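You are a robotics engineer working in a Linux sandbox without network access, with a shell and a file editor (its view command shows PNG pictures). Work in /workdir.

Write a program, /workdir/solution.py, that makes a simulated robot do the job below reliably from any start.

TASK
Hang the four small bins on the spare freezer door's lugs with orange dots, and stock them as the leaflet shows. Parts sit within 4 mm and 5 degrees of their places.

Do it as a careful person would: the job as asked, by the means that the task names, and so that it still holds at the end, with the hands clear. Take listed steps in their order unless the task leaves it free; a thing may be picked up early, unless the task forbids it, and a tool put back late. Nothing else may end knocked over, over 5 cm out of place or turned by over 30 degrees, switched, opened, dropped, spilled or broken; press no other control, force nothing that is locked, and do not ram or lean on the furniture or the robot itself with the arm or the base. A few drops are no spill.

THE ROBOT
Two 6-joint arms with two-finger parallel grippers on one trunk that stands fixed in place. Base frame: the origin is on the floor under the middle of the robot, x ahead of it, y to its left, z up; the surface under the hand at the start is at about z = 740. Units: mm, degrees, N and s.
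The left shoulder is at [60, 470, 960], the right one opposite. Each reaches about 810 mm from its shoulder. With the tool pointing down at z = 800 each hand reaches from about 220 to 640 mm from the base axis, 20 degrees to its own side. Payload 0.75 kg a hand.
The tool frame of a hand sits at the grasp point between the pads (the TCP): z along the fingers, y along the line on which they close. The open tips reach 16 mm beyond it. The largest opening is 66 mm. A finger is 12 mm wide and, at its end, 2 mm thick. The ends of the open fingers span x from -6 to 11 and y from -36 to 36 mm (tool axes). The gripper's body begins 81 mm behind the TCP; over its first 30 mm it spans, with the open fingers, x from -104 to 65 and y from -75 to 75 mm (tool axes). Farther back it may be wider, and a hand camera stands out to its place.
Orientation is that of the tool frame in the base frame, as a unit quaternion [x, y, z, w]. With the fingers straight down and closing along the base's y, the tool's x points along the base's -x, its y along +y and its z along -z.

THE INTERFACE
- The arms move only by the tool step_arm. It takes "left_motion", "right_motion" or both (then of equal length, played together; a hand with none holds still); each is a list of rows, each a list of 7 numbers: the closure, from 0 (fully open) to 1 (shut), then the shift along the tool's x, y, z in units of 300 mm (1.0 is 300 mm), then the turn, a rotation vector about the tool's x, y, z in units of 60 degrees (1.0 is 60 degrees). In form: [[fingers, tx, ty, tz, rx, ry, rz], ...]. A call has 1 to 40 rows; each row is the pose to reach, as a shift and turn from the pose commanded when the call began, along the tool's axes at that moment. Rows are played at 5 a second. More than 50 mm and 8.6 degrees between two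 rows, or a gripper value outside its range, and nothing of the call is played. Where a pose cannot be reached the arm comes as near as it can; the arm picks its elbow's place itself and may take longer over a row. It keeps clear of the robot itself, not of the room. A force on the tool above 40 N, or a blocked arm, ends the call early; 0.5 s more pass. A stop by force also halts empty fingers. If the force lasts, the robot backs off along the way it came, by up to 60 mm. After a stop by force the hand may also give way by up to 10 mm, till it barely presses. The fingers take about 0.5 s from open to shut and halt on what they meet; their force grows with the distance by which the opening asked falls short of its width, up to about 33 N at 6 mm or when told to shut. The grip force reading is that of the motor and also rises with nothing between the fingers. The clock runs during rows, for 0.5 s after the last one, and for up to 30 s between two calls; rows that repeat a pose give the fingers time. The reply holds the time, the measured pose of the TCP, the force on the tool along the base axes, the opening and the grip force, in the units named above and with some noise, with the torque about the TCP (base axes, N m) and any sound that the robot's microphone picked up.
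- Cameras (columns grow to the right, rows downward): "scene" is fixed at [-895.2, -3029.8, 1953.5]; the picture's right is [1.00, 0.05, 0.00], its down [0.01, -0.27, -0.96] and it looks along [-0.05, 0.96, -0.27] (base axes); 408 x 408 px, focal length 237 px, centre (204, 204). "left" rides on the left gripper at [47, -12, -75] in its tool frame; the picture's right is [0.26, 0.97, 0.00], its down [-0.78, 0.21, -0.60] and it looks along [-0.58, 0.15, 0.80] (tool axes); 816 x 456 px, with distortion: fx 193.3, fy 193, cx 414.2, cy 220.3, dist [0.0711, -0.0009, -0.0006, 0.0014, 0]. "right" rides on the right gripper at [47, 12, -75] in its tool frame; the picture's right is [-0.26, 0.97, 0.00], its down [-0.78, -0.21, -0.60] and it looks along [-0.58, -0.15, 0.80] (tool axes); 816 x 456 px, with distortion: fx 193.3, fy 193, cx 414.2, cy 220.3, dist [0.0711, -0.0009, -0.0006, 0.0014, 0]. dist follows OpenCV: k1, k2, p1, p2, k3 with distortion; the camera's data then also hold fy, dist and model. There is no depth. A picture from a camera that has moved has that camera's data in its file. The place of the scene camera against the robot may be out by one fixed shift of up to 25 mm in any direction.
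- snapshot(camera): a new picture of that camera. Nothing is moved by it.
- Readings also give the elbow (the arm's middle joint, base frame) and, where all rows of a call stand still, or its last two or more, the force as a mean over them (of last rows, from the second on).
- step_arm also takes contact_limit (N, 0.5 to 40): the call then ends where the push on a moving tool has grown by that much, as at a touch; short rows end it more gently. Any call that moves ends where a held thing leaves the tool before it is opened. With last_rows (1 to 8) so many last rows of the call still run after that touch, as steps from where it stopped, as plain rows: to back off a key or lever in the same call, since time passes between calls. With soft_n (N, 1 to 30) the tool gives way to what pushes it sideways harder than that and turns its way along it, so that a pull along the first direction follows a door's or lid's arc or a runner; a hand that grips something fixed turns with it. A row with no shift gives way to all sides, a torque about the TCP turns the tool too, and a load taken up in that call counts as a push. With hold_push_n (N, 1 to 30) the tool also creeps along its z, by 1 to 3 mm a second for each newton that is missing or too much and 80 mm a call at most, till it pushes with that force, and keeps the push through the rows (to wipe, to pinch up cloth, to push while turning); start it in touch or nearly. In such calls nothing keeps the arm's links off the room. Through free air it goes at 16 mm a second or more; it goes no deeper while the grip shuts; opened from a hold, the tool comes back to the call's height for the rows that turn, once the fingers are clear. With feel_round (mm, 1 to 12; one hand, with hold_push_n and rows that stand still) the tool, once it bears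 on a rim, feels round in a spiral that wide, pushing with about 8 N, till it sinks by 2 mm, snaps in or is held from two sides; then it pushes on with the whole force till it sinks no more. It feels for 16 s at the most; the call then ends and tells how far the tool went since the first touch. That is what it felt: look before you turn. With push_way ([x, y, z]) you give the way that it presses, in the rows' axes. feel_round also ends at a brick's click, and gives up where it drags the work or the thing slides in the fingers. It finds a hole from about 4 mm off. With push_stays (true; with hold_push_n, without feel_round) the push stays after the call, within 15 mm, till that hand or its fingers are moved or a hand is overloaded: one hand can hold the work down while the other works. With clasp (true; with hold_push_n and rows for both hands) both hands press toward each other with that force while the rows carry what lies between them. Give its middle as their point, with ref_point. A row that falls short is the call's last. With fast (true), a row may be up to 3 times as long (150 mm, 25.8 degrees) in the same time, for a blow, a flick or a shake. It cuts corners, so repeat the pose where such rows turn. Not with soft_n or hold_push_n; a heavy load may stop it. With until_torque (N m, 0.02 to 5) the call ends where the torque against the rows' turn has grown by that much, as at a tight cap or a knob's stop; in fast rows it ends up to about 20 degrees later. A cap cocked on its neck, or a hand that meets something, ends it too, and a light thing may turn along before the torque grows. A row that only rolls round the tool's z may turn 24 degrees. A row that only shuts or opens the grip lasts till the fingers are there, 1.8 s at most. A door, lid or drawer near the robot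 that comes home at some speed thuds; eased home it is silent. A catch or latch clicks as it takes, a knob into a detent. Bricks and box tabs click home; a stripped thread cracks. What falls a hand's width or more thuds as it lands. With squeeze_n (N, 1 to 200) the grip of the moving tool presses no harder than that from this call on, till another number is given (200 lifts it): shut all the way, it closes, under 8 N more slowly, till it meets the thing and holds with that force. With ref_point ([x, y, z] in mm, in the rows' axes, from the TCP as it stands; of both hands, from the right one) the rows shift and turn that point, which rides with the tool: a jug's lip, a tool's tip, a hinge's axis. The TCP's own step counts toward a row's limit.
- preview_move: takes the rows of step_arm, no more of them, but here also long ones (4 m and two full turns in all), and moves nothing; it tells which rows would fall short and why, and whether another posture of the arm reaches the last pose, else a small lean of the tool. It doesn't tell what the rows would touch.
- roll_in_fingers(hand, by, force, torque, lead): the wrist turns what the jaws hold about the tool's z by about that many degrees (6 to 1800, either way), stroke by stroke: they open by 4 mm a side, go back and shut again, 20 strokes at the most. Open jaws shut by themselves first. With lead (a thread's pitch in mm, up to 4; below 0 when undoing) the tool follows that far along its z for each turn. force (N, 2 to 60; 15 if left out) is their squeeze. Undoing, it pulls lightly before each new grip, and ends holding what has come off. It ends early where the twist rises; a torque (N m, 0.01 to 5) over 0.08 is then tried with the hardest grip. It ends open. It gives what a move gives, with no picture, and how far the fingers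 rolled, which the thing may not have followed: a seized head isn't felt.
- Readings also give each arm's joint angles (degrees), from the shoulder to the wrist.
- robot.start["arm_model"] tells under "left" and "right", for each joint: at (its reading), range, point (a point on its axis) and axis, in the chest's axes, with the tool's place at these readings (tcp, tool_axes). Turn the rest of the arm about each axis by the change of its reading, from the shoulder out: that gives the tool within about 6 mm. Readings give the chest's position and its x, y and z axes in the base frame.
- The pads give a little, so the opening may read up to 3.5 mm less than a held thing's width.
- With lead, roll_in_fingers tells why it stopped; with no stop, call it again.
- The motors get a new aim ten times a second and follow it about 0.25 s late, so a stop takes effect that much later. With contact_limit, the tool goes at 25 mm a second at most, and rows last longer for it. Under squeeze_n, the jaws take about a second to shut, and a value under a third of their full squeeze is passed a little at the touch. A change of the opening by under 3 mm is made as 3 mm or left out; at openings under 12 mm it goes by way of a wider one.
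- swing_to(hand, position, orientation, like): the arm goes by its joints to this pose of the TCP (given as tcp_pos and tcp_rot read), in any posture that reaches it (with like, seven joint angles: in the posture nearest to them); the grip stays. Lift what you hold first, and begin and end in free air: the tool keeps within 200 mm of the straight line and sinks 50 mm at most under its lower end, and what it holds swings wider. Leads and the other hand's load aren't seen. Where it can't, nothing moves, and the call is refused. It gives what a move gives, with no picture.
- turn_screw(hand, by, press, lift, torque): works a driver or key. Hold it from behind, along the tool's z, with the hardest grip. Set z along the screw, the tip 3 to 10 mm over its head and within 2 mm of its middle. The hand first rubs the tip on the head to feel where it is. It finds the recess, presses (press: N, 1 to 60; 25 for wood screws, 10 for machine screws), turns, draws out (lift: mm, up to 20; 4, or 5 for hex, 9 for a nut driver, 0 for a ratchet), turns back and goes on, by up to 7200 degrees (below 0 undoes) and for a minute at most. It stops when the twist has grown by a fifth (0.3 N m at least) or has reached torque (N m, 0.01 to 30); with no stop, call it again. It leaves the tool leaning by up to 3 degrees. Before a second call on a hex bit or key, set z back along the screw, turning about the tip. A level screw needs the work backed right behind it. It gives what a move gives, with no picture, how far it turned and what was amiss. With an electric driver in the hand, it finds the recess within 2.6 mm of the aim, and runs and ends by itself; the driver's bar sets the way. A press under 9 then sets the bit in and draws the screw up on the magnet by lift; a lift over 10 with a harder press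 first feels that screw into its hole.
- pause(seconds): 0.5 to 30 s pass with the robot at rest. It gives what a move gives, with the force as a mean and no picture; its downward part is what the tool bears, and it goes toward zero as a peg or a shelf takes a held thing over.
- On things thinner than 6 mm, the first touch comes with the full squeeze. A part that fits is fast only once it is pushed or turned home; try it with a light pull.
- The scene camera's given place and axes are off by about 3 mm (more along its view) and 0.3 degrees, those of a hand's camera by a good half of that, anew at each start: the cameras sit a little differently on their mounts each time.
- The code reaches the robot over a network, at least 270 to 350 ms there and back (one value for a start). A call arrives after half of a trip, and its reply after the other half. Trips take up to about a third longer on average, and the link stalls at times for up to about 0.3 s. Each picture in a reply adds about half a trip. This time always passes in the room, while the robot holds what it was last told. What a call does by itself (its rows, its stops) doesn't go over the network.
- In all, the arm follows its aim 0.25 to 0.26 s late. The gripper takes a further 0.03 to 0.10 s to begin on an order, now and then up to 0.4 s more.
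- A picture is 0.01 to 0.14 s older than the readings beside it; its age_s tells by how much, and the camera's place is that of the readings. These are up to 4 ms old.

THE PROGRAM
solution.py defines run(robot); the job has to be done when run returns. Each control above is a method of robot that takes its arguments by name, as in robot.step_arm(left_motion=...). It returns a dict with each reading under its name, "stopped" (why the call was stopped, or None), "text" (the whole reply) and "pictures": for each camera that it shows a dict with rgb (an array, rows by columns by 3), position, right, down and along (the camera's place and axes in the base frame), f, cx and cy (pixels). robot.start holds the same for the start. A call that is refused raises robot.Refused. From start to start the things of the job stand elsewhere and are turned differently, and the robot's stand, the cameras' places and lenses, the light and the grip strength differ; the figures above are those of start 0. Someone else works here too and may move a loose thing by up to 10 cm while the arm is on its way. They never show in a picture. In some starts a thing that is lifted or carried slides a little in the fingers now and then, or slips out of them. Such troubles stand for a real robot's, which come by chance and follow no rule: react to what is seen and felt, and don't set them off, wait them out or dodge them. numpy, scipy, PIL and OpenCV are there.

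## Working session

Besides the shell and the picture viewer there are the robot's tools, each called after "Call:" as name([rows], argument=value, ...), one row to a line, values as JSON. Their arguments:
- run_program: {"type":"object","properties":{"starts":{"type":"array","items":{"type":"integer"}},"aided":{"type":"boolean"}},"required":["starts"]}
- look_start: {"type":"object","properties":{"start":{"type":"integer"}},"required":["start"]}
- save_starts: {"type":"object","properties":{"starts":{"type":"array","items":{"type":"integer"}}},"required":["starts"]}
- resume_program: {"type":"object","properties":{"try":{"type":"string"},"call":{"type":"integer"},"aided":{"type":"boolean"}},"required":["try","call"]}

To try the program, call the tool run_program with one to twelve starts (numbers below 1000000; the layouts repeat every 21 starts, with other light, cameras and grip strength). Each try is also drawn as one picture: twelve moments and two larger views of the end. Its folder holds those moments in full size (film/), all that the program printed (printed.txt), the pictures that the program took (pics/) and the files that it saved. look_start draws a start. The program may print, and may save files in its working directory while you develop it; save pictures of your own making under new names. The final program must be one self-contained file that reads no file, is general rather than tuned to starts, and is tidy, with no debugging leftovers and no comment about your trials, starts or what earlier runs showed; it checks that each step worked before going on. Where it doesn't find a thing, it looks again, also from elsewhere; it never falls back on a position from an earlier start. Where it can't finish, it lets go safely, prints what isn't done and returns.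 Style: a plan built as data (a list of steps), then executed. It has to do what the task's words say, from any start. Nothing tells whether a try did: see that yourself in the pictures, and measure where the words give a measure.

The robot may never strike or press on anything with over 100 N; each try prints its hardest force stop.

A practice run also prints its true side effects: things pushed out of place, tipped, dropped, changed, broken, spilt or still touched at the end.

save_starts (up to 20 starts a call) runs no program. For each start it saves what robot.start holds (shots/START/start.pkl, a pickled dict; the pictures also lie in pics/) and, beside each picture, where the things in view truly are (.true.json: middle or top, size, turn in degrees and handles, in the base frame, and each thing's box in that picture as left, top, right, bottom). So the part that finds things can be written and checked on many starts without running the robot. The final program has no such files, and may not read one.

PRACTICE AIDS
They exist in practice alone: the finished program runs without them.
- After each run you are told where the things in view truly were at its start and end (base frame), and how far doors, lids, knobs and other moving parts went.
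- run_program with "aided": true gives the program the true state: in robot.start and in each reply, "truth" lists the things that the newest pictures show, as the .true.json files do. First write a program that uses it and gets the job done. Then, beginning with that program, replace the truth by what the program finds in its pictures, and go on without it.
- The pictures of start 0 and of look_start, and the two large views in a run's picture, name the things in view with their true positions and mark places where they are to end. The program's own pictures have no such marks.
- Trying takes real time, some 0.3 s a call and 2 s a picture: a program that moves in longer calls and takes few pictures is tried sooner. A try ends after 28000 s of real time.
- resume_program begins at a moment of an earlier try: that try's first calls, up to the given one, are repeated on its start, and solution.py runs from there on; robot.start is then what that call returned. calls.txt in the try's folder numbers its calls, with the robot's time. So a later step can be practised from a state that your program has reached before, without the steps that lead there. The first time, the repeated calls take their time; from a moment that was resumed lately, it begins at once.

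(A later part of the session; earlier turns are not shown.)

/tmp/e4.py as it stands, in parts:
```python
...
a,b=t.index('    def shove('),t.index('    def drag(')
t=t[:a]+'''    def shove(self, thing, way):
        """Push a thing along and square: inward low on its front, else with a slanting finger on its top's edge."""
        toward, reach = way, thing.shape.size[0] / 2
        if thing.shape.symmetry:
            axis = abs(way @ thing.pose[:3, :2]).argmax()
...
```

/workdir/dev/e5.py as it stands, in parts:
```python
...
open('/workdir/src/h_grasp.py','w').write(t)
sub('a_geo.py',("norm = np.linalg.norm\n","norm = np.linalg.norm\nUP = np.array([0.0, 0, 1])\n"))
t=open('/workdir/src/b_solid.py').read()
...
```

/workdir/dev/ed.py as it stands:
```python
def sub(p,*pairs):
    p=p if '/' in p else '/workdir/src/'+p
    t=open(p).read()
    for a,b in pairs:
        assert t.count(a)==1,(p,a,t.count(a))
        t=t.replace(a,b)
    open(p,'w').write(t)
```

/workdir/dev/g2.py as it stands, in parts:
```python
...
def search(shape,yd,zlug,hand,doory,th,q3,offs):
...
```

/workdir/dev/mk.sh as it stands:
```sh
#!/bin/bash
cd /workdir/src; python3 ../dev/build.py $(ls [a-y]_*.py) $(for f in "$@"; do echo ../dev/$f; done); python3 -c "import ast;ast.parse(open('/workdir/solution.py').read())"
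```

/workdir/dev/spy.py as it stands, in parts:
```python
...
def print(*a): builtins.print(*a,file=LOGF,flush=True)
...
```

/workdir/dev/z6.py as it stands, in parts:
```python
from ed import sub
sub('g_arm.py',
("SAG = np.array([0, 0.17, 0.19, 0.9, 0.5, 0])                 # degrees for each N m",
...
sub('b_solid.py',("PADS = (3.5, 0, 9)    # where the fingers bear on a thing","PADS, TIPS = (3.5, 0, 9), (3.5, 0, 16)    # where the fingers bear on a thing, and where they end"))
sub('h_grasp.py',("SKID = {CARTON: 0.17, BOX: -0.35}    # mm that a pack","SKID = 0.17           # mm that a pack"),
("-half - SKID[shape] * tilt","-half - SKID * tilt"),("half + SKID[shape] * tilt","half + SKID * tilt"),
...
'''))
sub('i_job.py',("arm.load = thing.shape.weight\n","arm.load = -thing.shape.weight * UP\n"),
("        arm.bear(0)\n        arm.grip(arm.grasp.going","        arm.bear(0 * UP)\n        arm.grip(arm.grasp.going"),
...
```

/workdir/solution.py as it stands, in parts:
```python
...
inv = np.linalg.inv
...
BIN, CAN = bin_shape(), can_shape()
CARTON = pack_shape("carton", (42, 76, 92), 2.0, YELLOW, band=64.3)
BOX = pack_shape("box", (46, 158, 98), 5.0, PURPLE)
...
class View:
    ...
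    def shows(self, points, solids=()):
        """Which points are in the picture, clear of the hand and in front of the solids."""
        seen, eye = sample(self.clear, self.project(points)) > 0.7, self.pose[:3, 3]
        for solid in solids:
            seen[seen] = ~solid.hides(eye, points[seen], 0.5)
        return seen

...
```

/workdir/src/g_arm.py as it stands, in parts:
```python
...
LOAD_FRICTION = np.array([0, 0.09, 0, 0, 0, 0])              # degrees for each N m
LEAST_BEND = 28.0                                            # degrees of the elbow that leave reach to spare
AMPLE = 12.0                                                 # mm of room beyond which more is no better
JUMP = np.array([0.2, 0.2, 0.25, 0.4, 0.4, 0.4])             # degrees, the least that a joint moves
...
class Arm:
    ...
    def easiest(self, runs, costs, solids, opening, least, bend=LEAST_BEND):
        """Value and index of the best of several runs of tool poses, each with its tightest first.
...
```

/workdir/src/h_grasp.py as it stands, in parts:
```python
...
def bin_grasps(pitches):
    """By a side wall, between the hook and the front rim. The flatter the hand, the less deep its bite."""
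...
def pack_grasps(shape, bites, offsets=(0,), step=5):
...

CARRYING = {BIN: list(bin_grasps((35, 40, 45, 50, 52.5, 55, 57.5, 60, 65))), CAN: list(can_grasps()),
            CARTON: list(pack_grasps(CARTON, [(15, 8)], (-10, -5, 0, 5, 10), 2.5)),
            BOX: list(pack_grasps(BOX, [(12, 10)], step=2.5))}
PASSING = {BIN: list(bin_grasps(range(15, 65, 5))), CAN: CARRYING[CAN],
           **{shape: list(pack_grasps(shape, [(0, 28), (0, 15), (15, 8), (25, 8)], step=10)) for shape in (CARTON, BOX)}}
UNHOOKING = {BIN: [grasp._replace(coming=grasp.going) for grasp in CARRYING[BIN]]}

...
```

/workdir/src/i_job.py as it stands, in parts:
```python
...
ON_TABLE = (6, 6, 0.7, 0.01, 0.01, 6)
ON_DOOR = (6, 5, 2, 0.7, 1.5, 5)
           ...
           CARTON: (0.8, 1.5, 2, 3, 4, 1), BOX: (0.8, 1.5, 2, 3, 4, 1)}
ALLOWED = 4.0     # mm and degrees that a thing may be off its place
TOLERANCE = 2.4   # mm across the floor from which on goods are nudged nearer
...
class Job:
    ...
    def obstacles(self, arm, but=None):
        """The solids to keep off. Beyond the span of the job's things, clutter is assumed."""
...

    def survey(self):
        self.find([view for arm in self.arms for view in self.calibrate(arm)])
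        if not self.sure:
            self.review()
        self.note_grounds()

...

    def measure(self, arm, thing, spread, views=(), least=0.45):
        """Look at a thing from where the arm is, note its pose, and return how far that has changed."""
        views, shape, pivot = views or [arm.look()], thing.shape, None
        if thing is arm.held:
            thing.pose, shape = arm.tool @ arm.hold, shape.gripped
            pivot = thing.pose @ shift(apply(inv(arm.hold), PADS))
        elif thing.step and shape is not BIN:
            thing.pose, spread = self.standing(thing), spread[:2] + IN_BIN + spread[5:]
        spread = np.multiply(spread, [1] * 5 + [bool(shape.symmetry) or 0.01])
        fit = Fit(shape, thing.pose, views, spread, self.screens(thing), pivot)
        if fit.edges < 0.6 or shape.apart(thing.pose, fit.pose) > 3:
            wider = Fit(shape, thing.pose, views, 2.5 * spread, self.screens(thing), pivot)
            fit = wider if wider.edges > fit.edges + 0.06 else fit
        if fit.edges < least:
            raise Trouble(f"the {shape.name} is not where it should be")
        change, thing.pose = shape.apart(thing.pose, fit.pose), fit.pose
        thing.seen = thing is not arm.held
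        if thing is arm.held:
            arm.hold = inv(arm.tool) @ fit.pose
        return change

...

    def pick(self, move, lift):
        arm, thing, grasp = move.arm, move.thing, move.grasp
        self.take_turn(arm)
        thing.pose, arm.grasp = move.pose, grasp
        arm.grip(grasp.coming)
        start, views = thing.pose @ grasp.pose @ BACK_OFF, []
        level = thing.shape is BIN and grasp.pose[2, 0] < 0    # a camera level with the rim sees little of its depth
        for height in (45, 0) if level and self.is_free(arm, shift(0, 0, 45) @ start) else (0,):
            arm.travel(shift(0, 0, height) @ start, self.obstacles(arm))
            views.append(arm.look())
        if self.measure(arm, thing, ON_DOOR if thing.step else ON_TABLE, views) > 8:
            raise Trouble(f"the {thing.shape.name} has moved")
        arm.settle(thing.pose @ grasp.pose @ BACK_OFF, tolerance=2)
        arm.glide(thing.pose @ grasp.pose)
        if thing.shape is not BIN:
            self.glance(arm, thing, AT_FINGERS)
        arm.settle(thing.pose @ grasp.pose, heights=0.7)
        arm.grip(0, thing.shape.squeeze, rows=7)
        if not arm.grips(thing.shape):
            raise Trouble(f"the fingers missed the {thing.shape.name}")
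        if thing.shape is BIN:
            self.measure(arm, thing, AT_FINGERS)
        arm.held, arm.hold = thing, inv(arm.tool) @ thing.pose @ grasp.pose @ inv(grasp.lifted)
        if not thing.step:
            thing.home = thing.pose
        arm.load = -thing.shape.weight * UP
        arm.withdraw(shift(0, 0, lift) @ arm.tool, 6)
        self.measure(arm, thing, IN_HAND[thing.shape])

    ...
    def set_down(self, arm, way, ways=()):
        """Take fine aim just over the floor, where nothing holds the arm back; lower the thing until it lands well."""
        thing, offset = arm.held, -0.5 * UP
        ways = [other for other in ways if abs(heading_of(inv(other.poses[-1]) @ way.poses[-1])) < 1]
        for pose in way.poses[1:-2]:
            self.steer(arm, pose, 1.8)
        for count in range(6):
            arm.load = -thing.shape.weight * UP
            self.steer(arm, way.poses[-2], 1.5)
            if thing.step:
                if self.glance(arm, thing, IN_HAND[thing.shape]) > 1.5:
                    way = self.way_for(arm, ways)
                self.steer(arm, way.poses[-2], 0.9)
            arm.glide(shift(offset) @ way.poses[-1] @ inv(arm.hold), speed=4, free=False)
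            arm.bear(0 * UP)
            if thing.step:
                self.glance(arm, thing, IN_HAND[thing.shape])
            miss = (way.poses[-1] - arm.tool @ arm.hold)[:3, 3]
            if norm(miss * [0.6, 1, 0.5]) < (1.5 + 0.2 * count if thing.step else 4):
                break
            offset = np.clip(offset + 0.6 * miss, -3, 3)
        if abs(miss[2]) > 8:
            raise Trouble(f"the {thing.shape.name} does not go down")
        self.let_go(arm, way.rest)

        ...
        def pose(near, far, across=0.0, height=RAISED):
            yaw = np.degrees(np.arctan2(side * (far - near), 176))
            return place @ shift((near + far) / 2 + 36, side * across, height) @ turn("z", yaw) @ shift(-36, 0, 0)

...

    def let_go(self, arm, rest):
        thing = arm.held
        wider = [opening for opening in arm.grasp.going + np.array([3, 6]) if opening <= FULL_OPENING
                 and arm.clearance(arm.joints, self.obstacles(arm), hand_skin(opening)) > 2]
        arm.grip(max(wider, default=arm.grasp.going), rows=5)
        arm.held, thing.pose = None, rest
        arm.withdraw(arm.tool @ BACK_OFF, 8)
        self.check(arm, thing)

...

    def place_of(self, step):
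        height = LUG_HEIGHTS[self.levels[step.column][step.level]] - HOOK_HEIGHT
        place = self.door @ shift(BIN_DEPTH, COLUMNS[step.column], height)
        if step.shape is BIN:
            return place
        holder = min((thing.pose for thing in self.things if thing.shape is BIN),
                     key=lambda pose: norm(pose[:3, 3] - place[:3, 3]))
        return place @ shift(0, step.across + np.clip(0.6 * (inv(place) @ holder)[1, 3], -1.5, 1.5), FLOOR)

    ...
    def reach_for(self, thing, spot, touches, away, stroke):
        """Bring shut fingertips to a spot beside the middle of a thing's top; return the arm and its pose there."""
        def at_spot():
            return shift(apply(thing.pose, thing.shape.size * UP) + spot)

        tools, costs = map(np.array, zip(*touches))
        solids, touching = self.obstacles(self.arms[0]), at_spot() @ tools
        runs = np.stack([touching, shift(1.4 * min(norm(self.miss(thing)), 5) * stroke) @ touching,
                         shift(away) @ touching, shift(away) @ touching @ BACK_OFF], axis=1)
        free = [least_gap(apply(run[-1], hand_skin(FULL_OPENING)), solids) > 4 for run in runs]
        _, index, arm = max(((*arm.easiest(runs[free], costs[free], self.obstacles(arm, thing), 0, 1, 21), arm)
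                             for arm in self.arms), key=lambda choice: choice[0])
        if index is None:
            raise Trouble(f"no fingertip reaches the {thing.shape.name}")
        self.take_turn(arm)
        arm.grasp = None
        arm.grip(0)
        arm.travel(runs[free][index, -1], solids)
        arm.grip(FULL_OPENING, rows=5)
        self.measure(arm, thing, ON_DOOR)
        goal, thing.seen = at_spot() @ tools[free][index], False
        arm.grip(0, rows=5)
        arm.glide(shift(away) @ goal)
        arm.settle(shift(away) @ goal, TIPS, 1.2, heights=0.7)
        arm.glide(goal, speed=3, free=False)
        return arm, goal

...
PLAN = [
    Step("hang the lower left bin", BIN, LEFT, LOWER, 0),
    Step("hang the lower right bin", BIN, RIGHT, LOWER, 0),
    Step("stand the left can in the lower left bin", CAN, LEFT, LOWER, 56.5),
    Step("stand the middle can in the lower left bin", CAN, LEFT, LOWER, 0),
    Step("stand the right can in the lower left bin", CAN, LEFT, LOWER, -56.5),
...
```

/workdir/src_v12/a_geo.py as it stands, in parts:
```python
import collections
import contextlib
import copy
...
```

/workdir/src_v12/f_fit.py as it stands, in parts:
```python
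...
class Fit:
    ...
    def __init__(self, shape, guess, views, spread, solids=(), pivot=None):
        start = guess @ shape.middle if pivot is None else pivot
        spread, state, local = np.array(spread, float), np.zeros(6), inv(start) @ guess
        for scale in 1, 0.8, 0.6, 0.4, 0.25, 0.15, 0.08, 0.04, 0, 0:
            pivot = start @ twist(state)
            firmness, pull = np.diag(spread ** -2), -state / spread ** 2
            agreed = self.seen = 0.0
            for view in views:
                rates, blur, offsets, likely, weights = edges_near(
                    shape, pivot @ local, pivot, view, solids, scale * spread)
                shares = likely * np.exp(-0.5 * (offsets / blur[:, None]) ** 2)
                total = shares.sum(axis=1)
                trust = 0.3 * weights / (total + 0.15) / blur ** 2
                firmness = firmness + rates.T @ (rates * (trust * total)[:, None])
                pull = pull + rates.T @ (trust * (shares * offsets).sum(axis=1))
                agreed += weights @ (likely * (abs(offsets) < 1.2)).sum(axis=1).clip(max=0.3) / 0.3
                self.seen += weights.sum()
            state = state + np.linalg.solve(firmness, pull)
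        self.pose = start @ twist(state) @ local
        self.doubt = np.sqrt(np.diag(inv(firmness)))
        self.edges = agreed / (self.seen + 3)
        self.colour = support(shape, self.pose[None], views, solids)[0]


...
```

```bash
cd /workdir; grep -H " pick " runs/04[6-9]_start*/log.txt | grep -E "e0\.[45][0-9]|FAILED" | cut -c1-220
```

```text
runs/046_start10/log.txt: 148 pick true[399.   2. 793.] yaw9 tilt1/1 err[-1.3 -1.4 28.9] dyaw0.0 tilt0.3 FAILED op48.0 
runs/046_start18/log.txt: 585 pick true[ 617.   12. 1044.] yaw-7 tilt3/10 err[ 1.1 -0.8 -1. ] dyaw0.2 tilt3.2 e0.57 c0.09 n51 op2.2 d1.5
runs/046_start6/log.txt: 186 pick true[ 610. -285.  789.] yaw67 tilt0/0 err[12.6 53.4 -0.2] dyaw0.0 tilt0.0 FAILED op66.0 
runs/047_start22/log.txt: 410 pick true[505. 394. 774.] yaw1 tilt0/0 err[-1.8 56.5  1.1] dyaw-1.0 tilt0.0 FAILED op24.1 
runs/047_start22/log.txt: 487 pick true[399. 450. 774.] yaw-1 tilt0/0 err[-1.   0.4 -1. ] dyaw1.5 tilt0.1 e0.52 c0.54 n49 op2.3 d1.2
runs/047_start22/log.txt: 489 pick true[400. 450. 798.] yaw-1 tilt1/3 err[-0.6 -0.7 -2. ] dyaw1.5 tilt1.9 e0.51 c0.53 n50 op2.3 d1.2
runs/047_start23/log.txt: 199 pick true[ 625. -194.  790.] yaw0 tilt1/0 err[ 0.9  1.3 27.7] dyaw0.0 tilt0.1 FAILED op48.2 
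runs/047_start23/log.txt: 558 pick true[504. 451. 774.] yaw0 tilt0/0 err[-1.  -0.1 -0.8] dyaw0.8 tilt0.1 e0.57 c0.59 n50 op2.2 d0.6
runs/047_start23/log.txt: 608 pick true[395. 450. 795.] yaw0 tilt1/4 err[-0.9  0.7 -0.5] dyaw0.9 tilt1.7 e0.55 c0.47 n52 op2.2 d1.0
runs/047_start24/log.txt: 568 pick true[503. 449. 774.] yaw0 tilt0/0 err[ 0.3  0.4 -0.4] dyaw0.9 tilt0.1 e0.48 c0.29 n46 op2.2 d1.3
runs/047_start24/log.txt: 570 pick true[506. 448. 797.] yaw0 tilt1/5 err[-0.1 -0.6 -1.3] dyaw1.0 tilt1.9 e0.53 c0.28 n48 op2.2 d0.9
runs/047_start26/log.txt: 89 pick true[457. 234. 774.] yaw0 tilt0/0 err[-59.8   5.    0.5] dyaw0.1 tilt0.0 FAILED op24.3 
runs/047_start26/log.txt: 455 pick true[503. 450. 774.] yaw0 tilt0/0 err[-0.5 -0.1 -0.9] dyaw0.8 tilt0.1 e0.54 c0.58 n47 op2.4 d1.4
runs/047_start28/log.txt: 433 pick true[389. 439. 798.] yaw1 tilt1/2 err[ 0.2  1.4 -0.1] dyaw0.6 tilt2.3 e0.57 c0.51 n55 op2.5 d2.6
runs/047_start29/log.txt: 510 pick true[495. 425. 774.] yaw1 tilt0/1 err[-1.   0.8 -0.4] dyaw0.9 tilt0.0 e0.58 c0.54 n59 op2.2 d1.3
runs/047_start29/log.txt: 527 pick true[451. 327. 774.] yaw18 tilt0/0 err[ 18.4 -92.6  -0.5] dyaw0.4 tilt0.0 FAILED op24.5 
runs/047_start30/log.txt: 491 pick true[503. 450. 774.] yaw0 tilt0/0 err[ 0.8 -0.2  0. ] dyaw1.1 tilt0.2 e0.53 c0.57 n57 op2.2 d1.0
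runs/047_start30/log.txt: 493 pick true[504. 449. 798.] yaw0 tilt1/2 err[ 0.2 -1.1 -1.1] dyaw1.1 tilt2.7 e0.56 c0.62 n60 op2.4 d2.2
runs/049_start33/log.txt: 203 pick true[ 651. -181.  789.] yaw-82 tilt0/0 err[-17.8 -55.9   0.2] dyaw0.0 tilt0.0 FAILED op65.7 
runs/049_start34/log.txt: 572 pick true[ 627.    8. 1053.] yaw0 tilt3/5 err[-0.7  1.1 -0.7] dyaw0.2 tilt3.4 e0.57 c0.62 n196 op12.4 d0.7
runs/049_start36/log.txt: 487 pick true[450. 331. 774.] yaw19 tilt0/0 err[ 19.4 -67.    0.3] dyaw0.5 tilt0.0 e0.46 c0.36 n213 op24.2 d1.2
runs/049_start39/log.txt: 583 pick true[503. 451. 774.] yaw0 tilt0/0 err[ 0.1  0.9 -0.2] dyaw0.7 tilt0.1 e0.59 c0.63 n54 op2.4 d0.7
runs/049_start39/log.txt: 634 pick true[395. 451. 797.] yaw0 tilt1/4 err[-0.1  0.1 -1. ] dyaw1.9 tilt5.8 e0.59 c0.63 n58 op2.4 d5.9
runs/049_start40/log.txt: 430 pick true[503. 450. 774.] yaw0 tilt0/0 err[-0.8  2.3 -0.6] dyaw0.6 tilt0.1 e0.56 c0.58 n50 op2.3 d0.6
runs/049_start43/log.txt: 510 pick true[503. 450. 774.] yaw0 tilt0/0 err[-0.1 -0.2 -1.4] dyaw1.0 tilt0.1 e0.57 c0.58 n48 op2.1 d1.0
runs/049_start46/log.txt: 430 pick true[504. 451. 774.] yaw0 tilt0/0 err[-1.   0.7 -0.9] dyaw0.7 tilt0.1 e0.55 c0.59 n53 op2.2 d0.6
runs/049_start46/log.txt: 485 pick true[396. 452. 796.] yaw0 tilt1/3 err[-0.3  1.1 -0.5] dyaw0.1 tilt0.8 e0.54 c0.52 n56 op2.2 d0.2
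```

```bash
cd /workdir; python3 - <<'E'
import glob,re
v=[]
for f in sorted(glob.glob('runs/04[6-9]_start*/log.txt')):
    prev=''
    L=open(f).read().split('\n')
    first=False
    for l in L:
        if l.startswith('  move'): first=True
        m=re.search(r' pick .* e(\d\.\d+) c(-?\d\.\d+) n(\d+) op([\d.]+)',l)
        if ' pick ' in l and first:
            first=False
            if m: v.append((float(m[1]),float(m[2]),float(m[4]),f[5:16],l[:90]))
v.sort()
print(len(v))
for x in v[:12]: print(x)
E
```

```text
453
(0.46, 0.36, 24.2, '049_start36', ' 487 pick true[450. 331. 774.] yaw19 tilt0/0 err[ 19.4 -67.    0.3] dyaw0.5 tilt0.0 e0.46 ')
(0.57, 0.62, 12.4, '049_start34', ' 572 pick true[ 627.    8. 1053.] yaw0 tilt3/5 err[-0.7  1.1 -0.7] dyaw0.2 tilt3.4 e0.57 c')
(0.66, 0.64, 23.9, '047_start25', ' 511 pick true[503. 451. 774.] yaw0 tilt0/0 err[ 0.4  0.5 -0.1] dyaw0.2 tilt0.0 e0.66 c0.6')
(0.67, 0.66, 12.4, '049_start34', ' 567 pick true[ 627.    8. 1053.] yaw0 tilt3/5 err[-0.2  0.7 -0.6] dyaw0.6 tilt3.7 e0.67 c')
(0.67, 0.73, 24.0, '049_start34', ' 535 pick true[438. 237. 774.] yaw21 tilt0/0 err[-0.3  0.2 -0.6] dyaw-0.6 tilt0.0 e0.67 c0')
(0.68, 0.66, 12.0, '047_start25', ' 621 pick true[ 617.   13. 1042.] yaw-7 tilt6/20 err[ 1.2 -1.   0.4] dyaw-1.9 tilt6.4 e0.6')
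(0.68, 0.93, 24.2, '047_start31', ' 475 pick true[503. 501. 774.] yaw0 tilt0/0 err[0.4 0.3 0.1] dyaw-0.4 tilt0.0 e0.68 c0.93 ')
(0.69, 0.06, 65.7, '049_start37', ' 172 pick true[ 499. -242.  793.] yaw23 tilt0/0 err[-0.2 -0.3 -0.8] dyaw0.0 tilt0.0 e0.69 ')
(0.69, 0.06, 66.0, '047_start31', ' 250 pick true[ 522. -121.  793.] yaw-6 tilt0/0 err[-0.8 -0.1 -1. ] dyaw0.0 tilt0.0 e0.69 ')
(0.69, 0.92, 23.5, '046_start13', ' 489 pick true[397. 451. 774.] yaw0 tilt0/0 err[-0.1 -0.1 -0.4] dyaw0.1 tilt0.0 e0.69 c0.9')
(0.7, 0.04, 66.0, '046_start10', ' 250 pick true[ 522. -121.  793.] yaw-6 tilt0/0 err[-0.1 -1.  -1.2] dyaw0.0 tilt0.0 e0.70 ')
(0.7, 0.11, 66.0, '049_start36', ' 196 pick true[ 592. -265.  789.] yaw-1 tilt0/0 err[-1.3 -0.3 -0.9] dyaw0.0 tilt0.0 e0.70 ')
```

```bash
cd /workdir; cp -r src src_v13; cd dev; python3 - <<'E'
from ed import sub
sub('i_job.py',
("""        if self.measure(arm, thing, ON_DOOR if thing.step else ON_TABLE, views) > 8:
""","""        spread, least = (ON_DOOR, FAINT) if thing.step else (ON_TABLE, PLAIN)
        if self.measure(arm, thing, spread, views, least) > 8:
"""),
("views=(), least=0.45):","views=(), least=FAINT):"),
("""ALLOWED = 4.0     # mm""","""FAINT, PLAIN = 0.45, 0.55    # shares of its outline that a half hidden and a free standing thing must show
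ALLOWED = 4.0     # mm"""),
("""        _, index, arm = max(((*arm.easiest(runs[free], costs[free], self.obstacles(arm, thing), 0, 1, 21), arm)
                             for arm in self.arms), key=lambda choice: choice[0])
""","""        choices = [(*arm.easiest(runs[free], costs[free], self.obstacles(arm, thing),
                                 opening=0, least=1, bend=STRETCHED), arm) for arm in self.arms]
        _, index, arm = max(choices, key=lambda choice: choice[0])
"""),
('''        """Take fine aim just over the floor, where nothing holds the arm back; lower the thing until it lands well."""
''','''        """Aim the held thing just over the floor and lower it, again and again until it lands well; let it go."""
'''),
("""    def pick(self, move, lift):
""","""    def pick(self, move, lift):
        \"\"\"Look at the thing, grasp it, lift it by so many mm and see how it sits in the fingers.\"\"\"
"""),
("""    def let_go(self, arm, rest):
""","""    def let_go(self, arm, rest):
        \"\"\"Open the fingers as far as there is room, draw back, and look for the thing at its rest pose.\"\"\"
"""),
("""    def survey(self):
""","""    def survey(self):
        \"\"\"Calibrate both arms, and find the door and all loose things.\"\"\"
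"""),
("""    def place_of(self, step):
""","""    def place_of(self, step):
        \"\"\"The pose at which the step's thing is to end.\"\"\"
"""),
)
sub('g_arm.py',
("""LEAST_BEND = 28.0                                            # degrees of the elbow that leave reach to spare
""","""LEAST_BEND, STRETCHED = 28.0, 21.0                           # degrees of the elbow, with and without reach to spare
"""))
sub('h_grasp.py',
("""PASSING = {BIN: list(bin_grasps(range(15, 65, 5))), CAN: CARRYING[CAN],
           **{shape: list(pack_grasps(shape, [(0, 28), (0, 15), (15, 8), (25, 8)], step=10)) for shape in (CARTON, BOX)}}
""","""PASSING_BITES = [(0, 28), (0, 15), (15, 8), (25, 8)]
PASSING = {BIN: list(bin_grasps(range(15, 65, 5))), CAN: CARRYING[CAN],
           CARTON: list(pack_grasps(CARTON, PASSING_BITES, step=10)),
           BOX: list(pack_grasps(BOX, PASSING_BITES, step=10))}
"""),
("""CARRYING = {BIN""","""# Grasps for carrying a thing to the door, for passing it to another spot of the table, and for a bin that hangs.
CARRYING = {BIN"""))
sub('a_geo.py',
("""import collections
import contextlib""",'''"""Hang four bins on the dotted lugs of a freezer door, and stock them as the leaflet shows.

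The hand cameras calibrate both arms on the door's orange dots, and find the loose things by laying their
outlines on the pictures. Each step of PLAN (at the end) is then worked on until a look shows that it is done.
"""
import collections
import contextlib'''))
E
./mk.sh; cd ..; awk 'length>120{print FILENAME": "FNR": "length}' solution.py; python3 - <<'E'
import ast,re,collections
src=open('/workdir/solution.py').read()
t=ast.parse(src)
names=collections.Counter(re.findall(r'[A-Za-z_]\w*',re.sub(r'#.*','',src)))
defs=set()
for n in ast.walk(t):
    if isinstance(n,(ast.FunctionDef,ast.ClassDef)): defs.add(n.name)
    if isinstance(n,ast.Name) and isinstance(n.ctx,ast.Store): defs.add(n.id)
    if isinstance(n,ast.Attribute) and isinstance(n.ctx,ast.Store): defs.add(n.attr)
    if isinstance(n,ast.arg): defs.add(n.arg)
    if isinstance(n,ast.alias): defs.add((n.asname or n.name).split('.')[-1])
print([d for d in defs if names[d]<2])
# unused locals
for f in ast.walk(t):
    if isinstance(f,ast.FunctionDef):
        st={n.id for n in ast.walk(f) if isinstance(n,ast.Name) and isinstance(n.ctx,ast.Store)}|{a.arg for a in f.args.args}
        ld={n.id for n in ast.walk(f) if isinstance(n,ast.Name) and isinstance(n.ctx,ast.Load)}
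        u=st-ld-{'_','self'}
        if u: print(f.name,u)
attrs_st={n.attr for n in ast.walk(t) if isinstance(n,ast.Attribute) and isinstance(n.ctx,ast.Store)}
attrs_ld={n.attr for n in ast.walk(t) if isinstance(n,ast.Attribute) and isinstance(n.ctx,ast.Load)}
print('attrs never read',attrs_st-attrs_ld)
E
wc solution.py; python3 -c "
import time;t=time.time();import solution;print(time.time()-t)"
```

```text
['doubt']
attrs never read {'doubt'}
 1836 11830 92968 solution.py
1.042635202407837
```

```bash
cd /workdir/dev; python3 - <<'E'
from ed import sub
sub('f_fit.py',("""        self.doubt = np.sqrt(np.diag(inv(firmness)))
""",""))
E
./mk.sh; cd ..; rm -rf __pycache__; grep -n "open(\|truth\|pickle" solution.py; head -30 solution.py; tail -20 solution.py; cp solution.py sol_final_v1.py
```

```text
1034:        def is_open(a, b):
1041:        if is_open(start, goal):
1055:                if (a, b) not in checked and not is_open(nodes[a], nodes[b]):
"""Hang four bins on the dotted lugs of a freezer door, and stock them as the leaflet shows.

The hand cameras calibrate both arms on the door's orange dots, and find the loose things by laying their
outlines on the pictures. Each step of PLAN (at the end) is then worked on until a look shows that it is done.
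"""
import collections
import contextlib
import copy
import functools
import itertools
import weakref

import cv2
import numpy as np
from scipy.optimize import least_squares
from scipy.sparse.csgraph import dijkstra
from scipy.spatial import ConvexHull
from scipy.spatial.transform import Rotation

inv = np.linalg.inv
norm = np.linalg.norm
UP = np.array([0.0, 0, 1])


class Trouble(Exception):
    """A step did not work."""


# ---------------------------------------------------------------- geometry

    Step("stand the right carton in the lower right bin", CARTON, RIGHT, LOWER, -42),
    Step("hang the upper left bin", BIN, LEFT, UPPER, 0),
    Step("hang the upper right bin", BIN, RIGHT, UPPER, 0),
    Step("stand the box in the upper left bin", BOX, LEFT, UPPER, 0),
]


def run(robot):
    job = Job(robot, PLAN)
    try:
        job.survey()
        for count, step in enumerate(PLAN):
            job.perform(step)
            for earlier in PLAN[:count]:
                job.perform(earlier)
    except job.troubles as trouble:
        print(f"Giving up: {trouble}.")
    job.finish()
    undone = [step.words for step in PLAN if job.error(step)[0] > ALLOWED]
    print("Not done: " + "; ".join(undone) + "." if undone else "All bins are hung and stocked.")
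```

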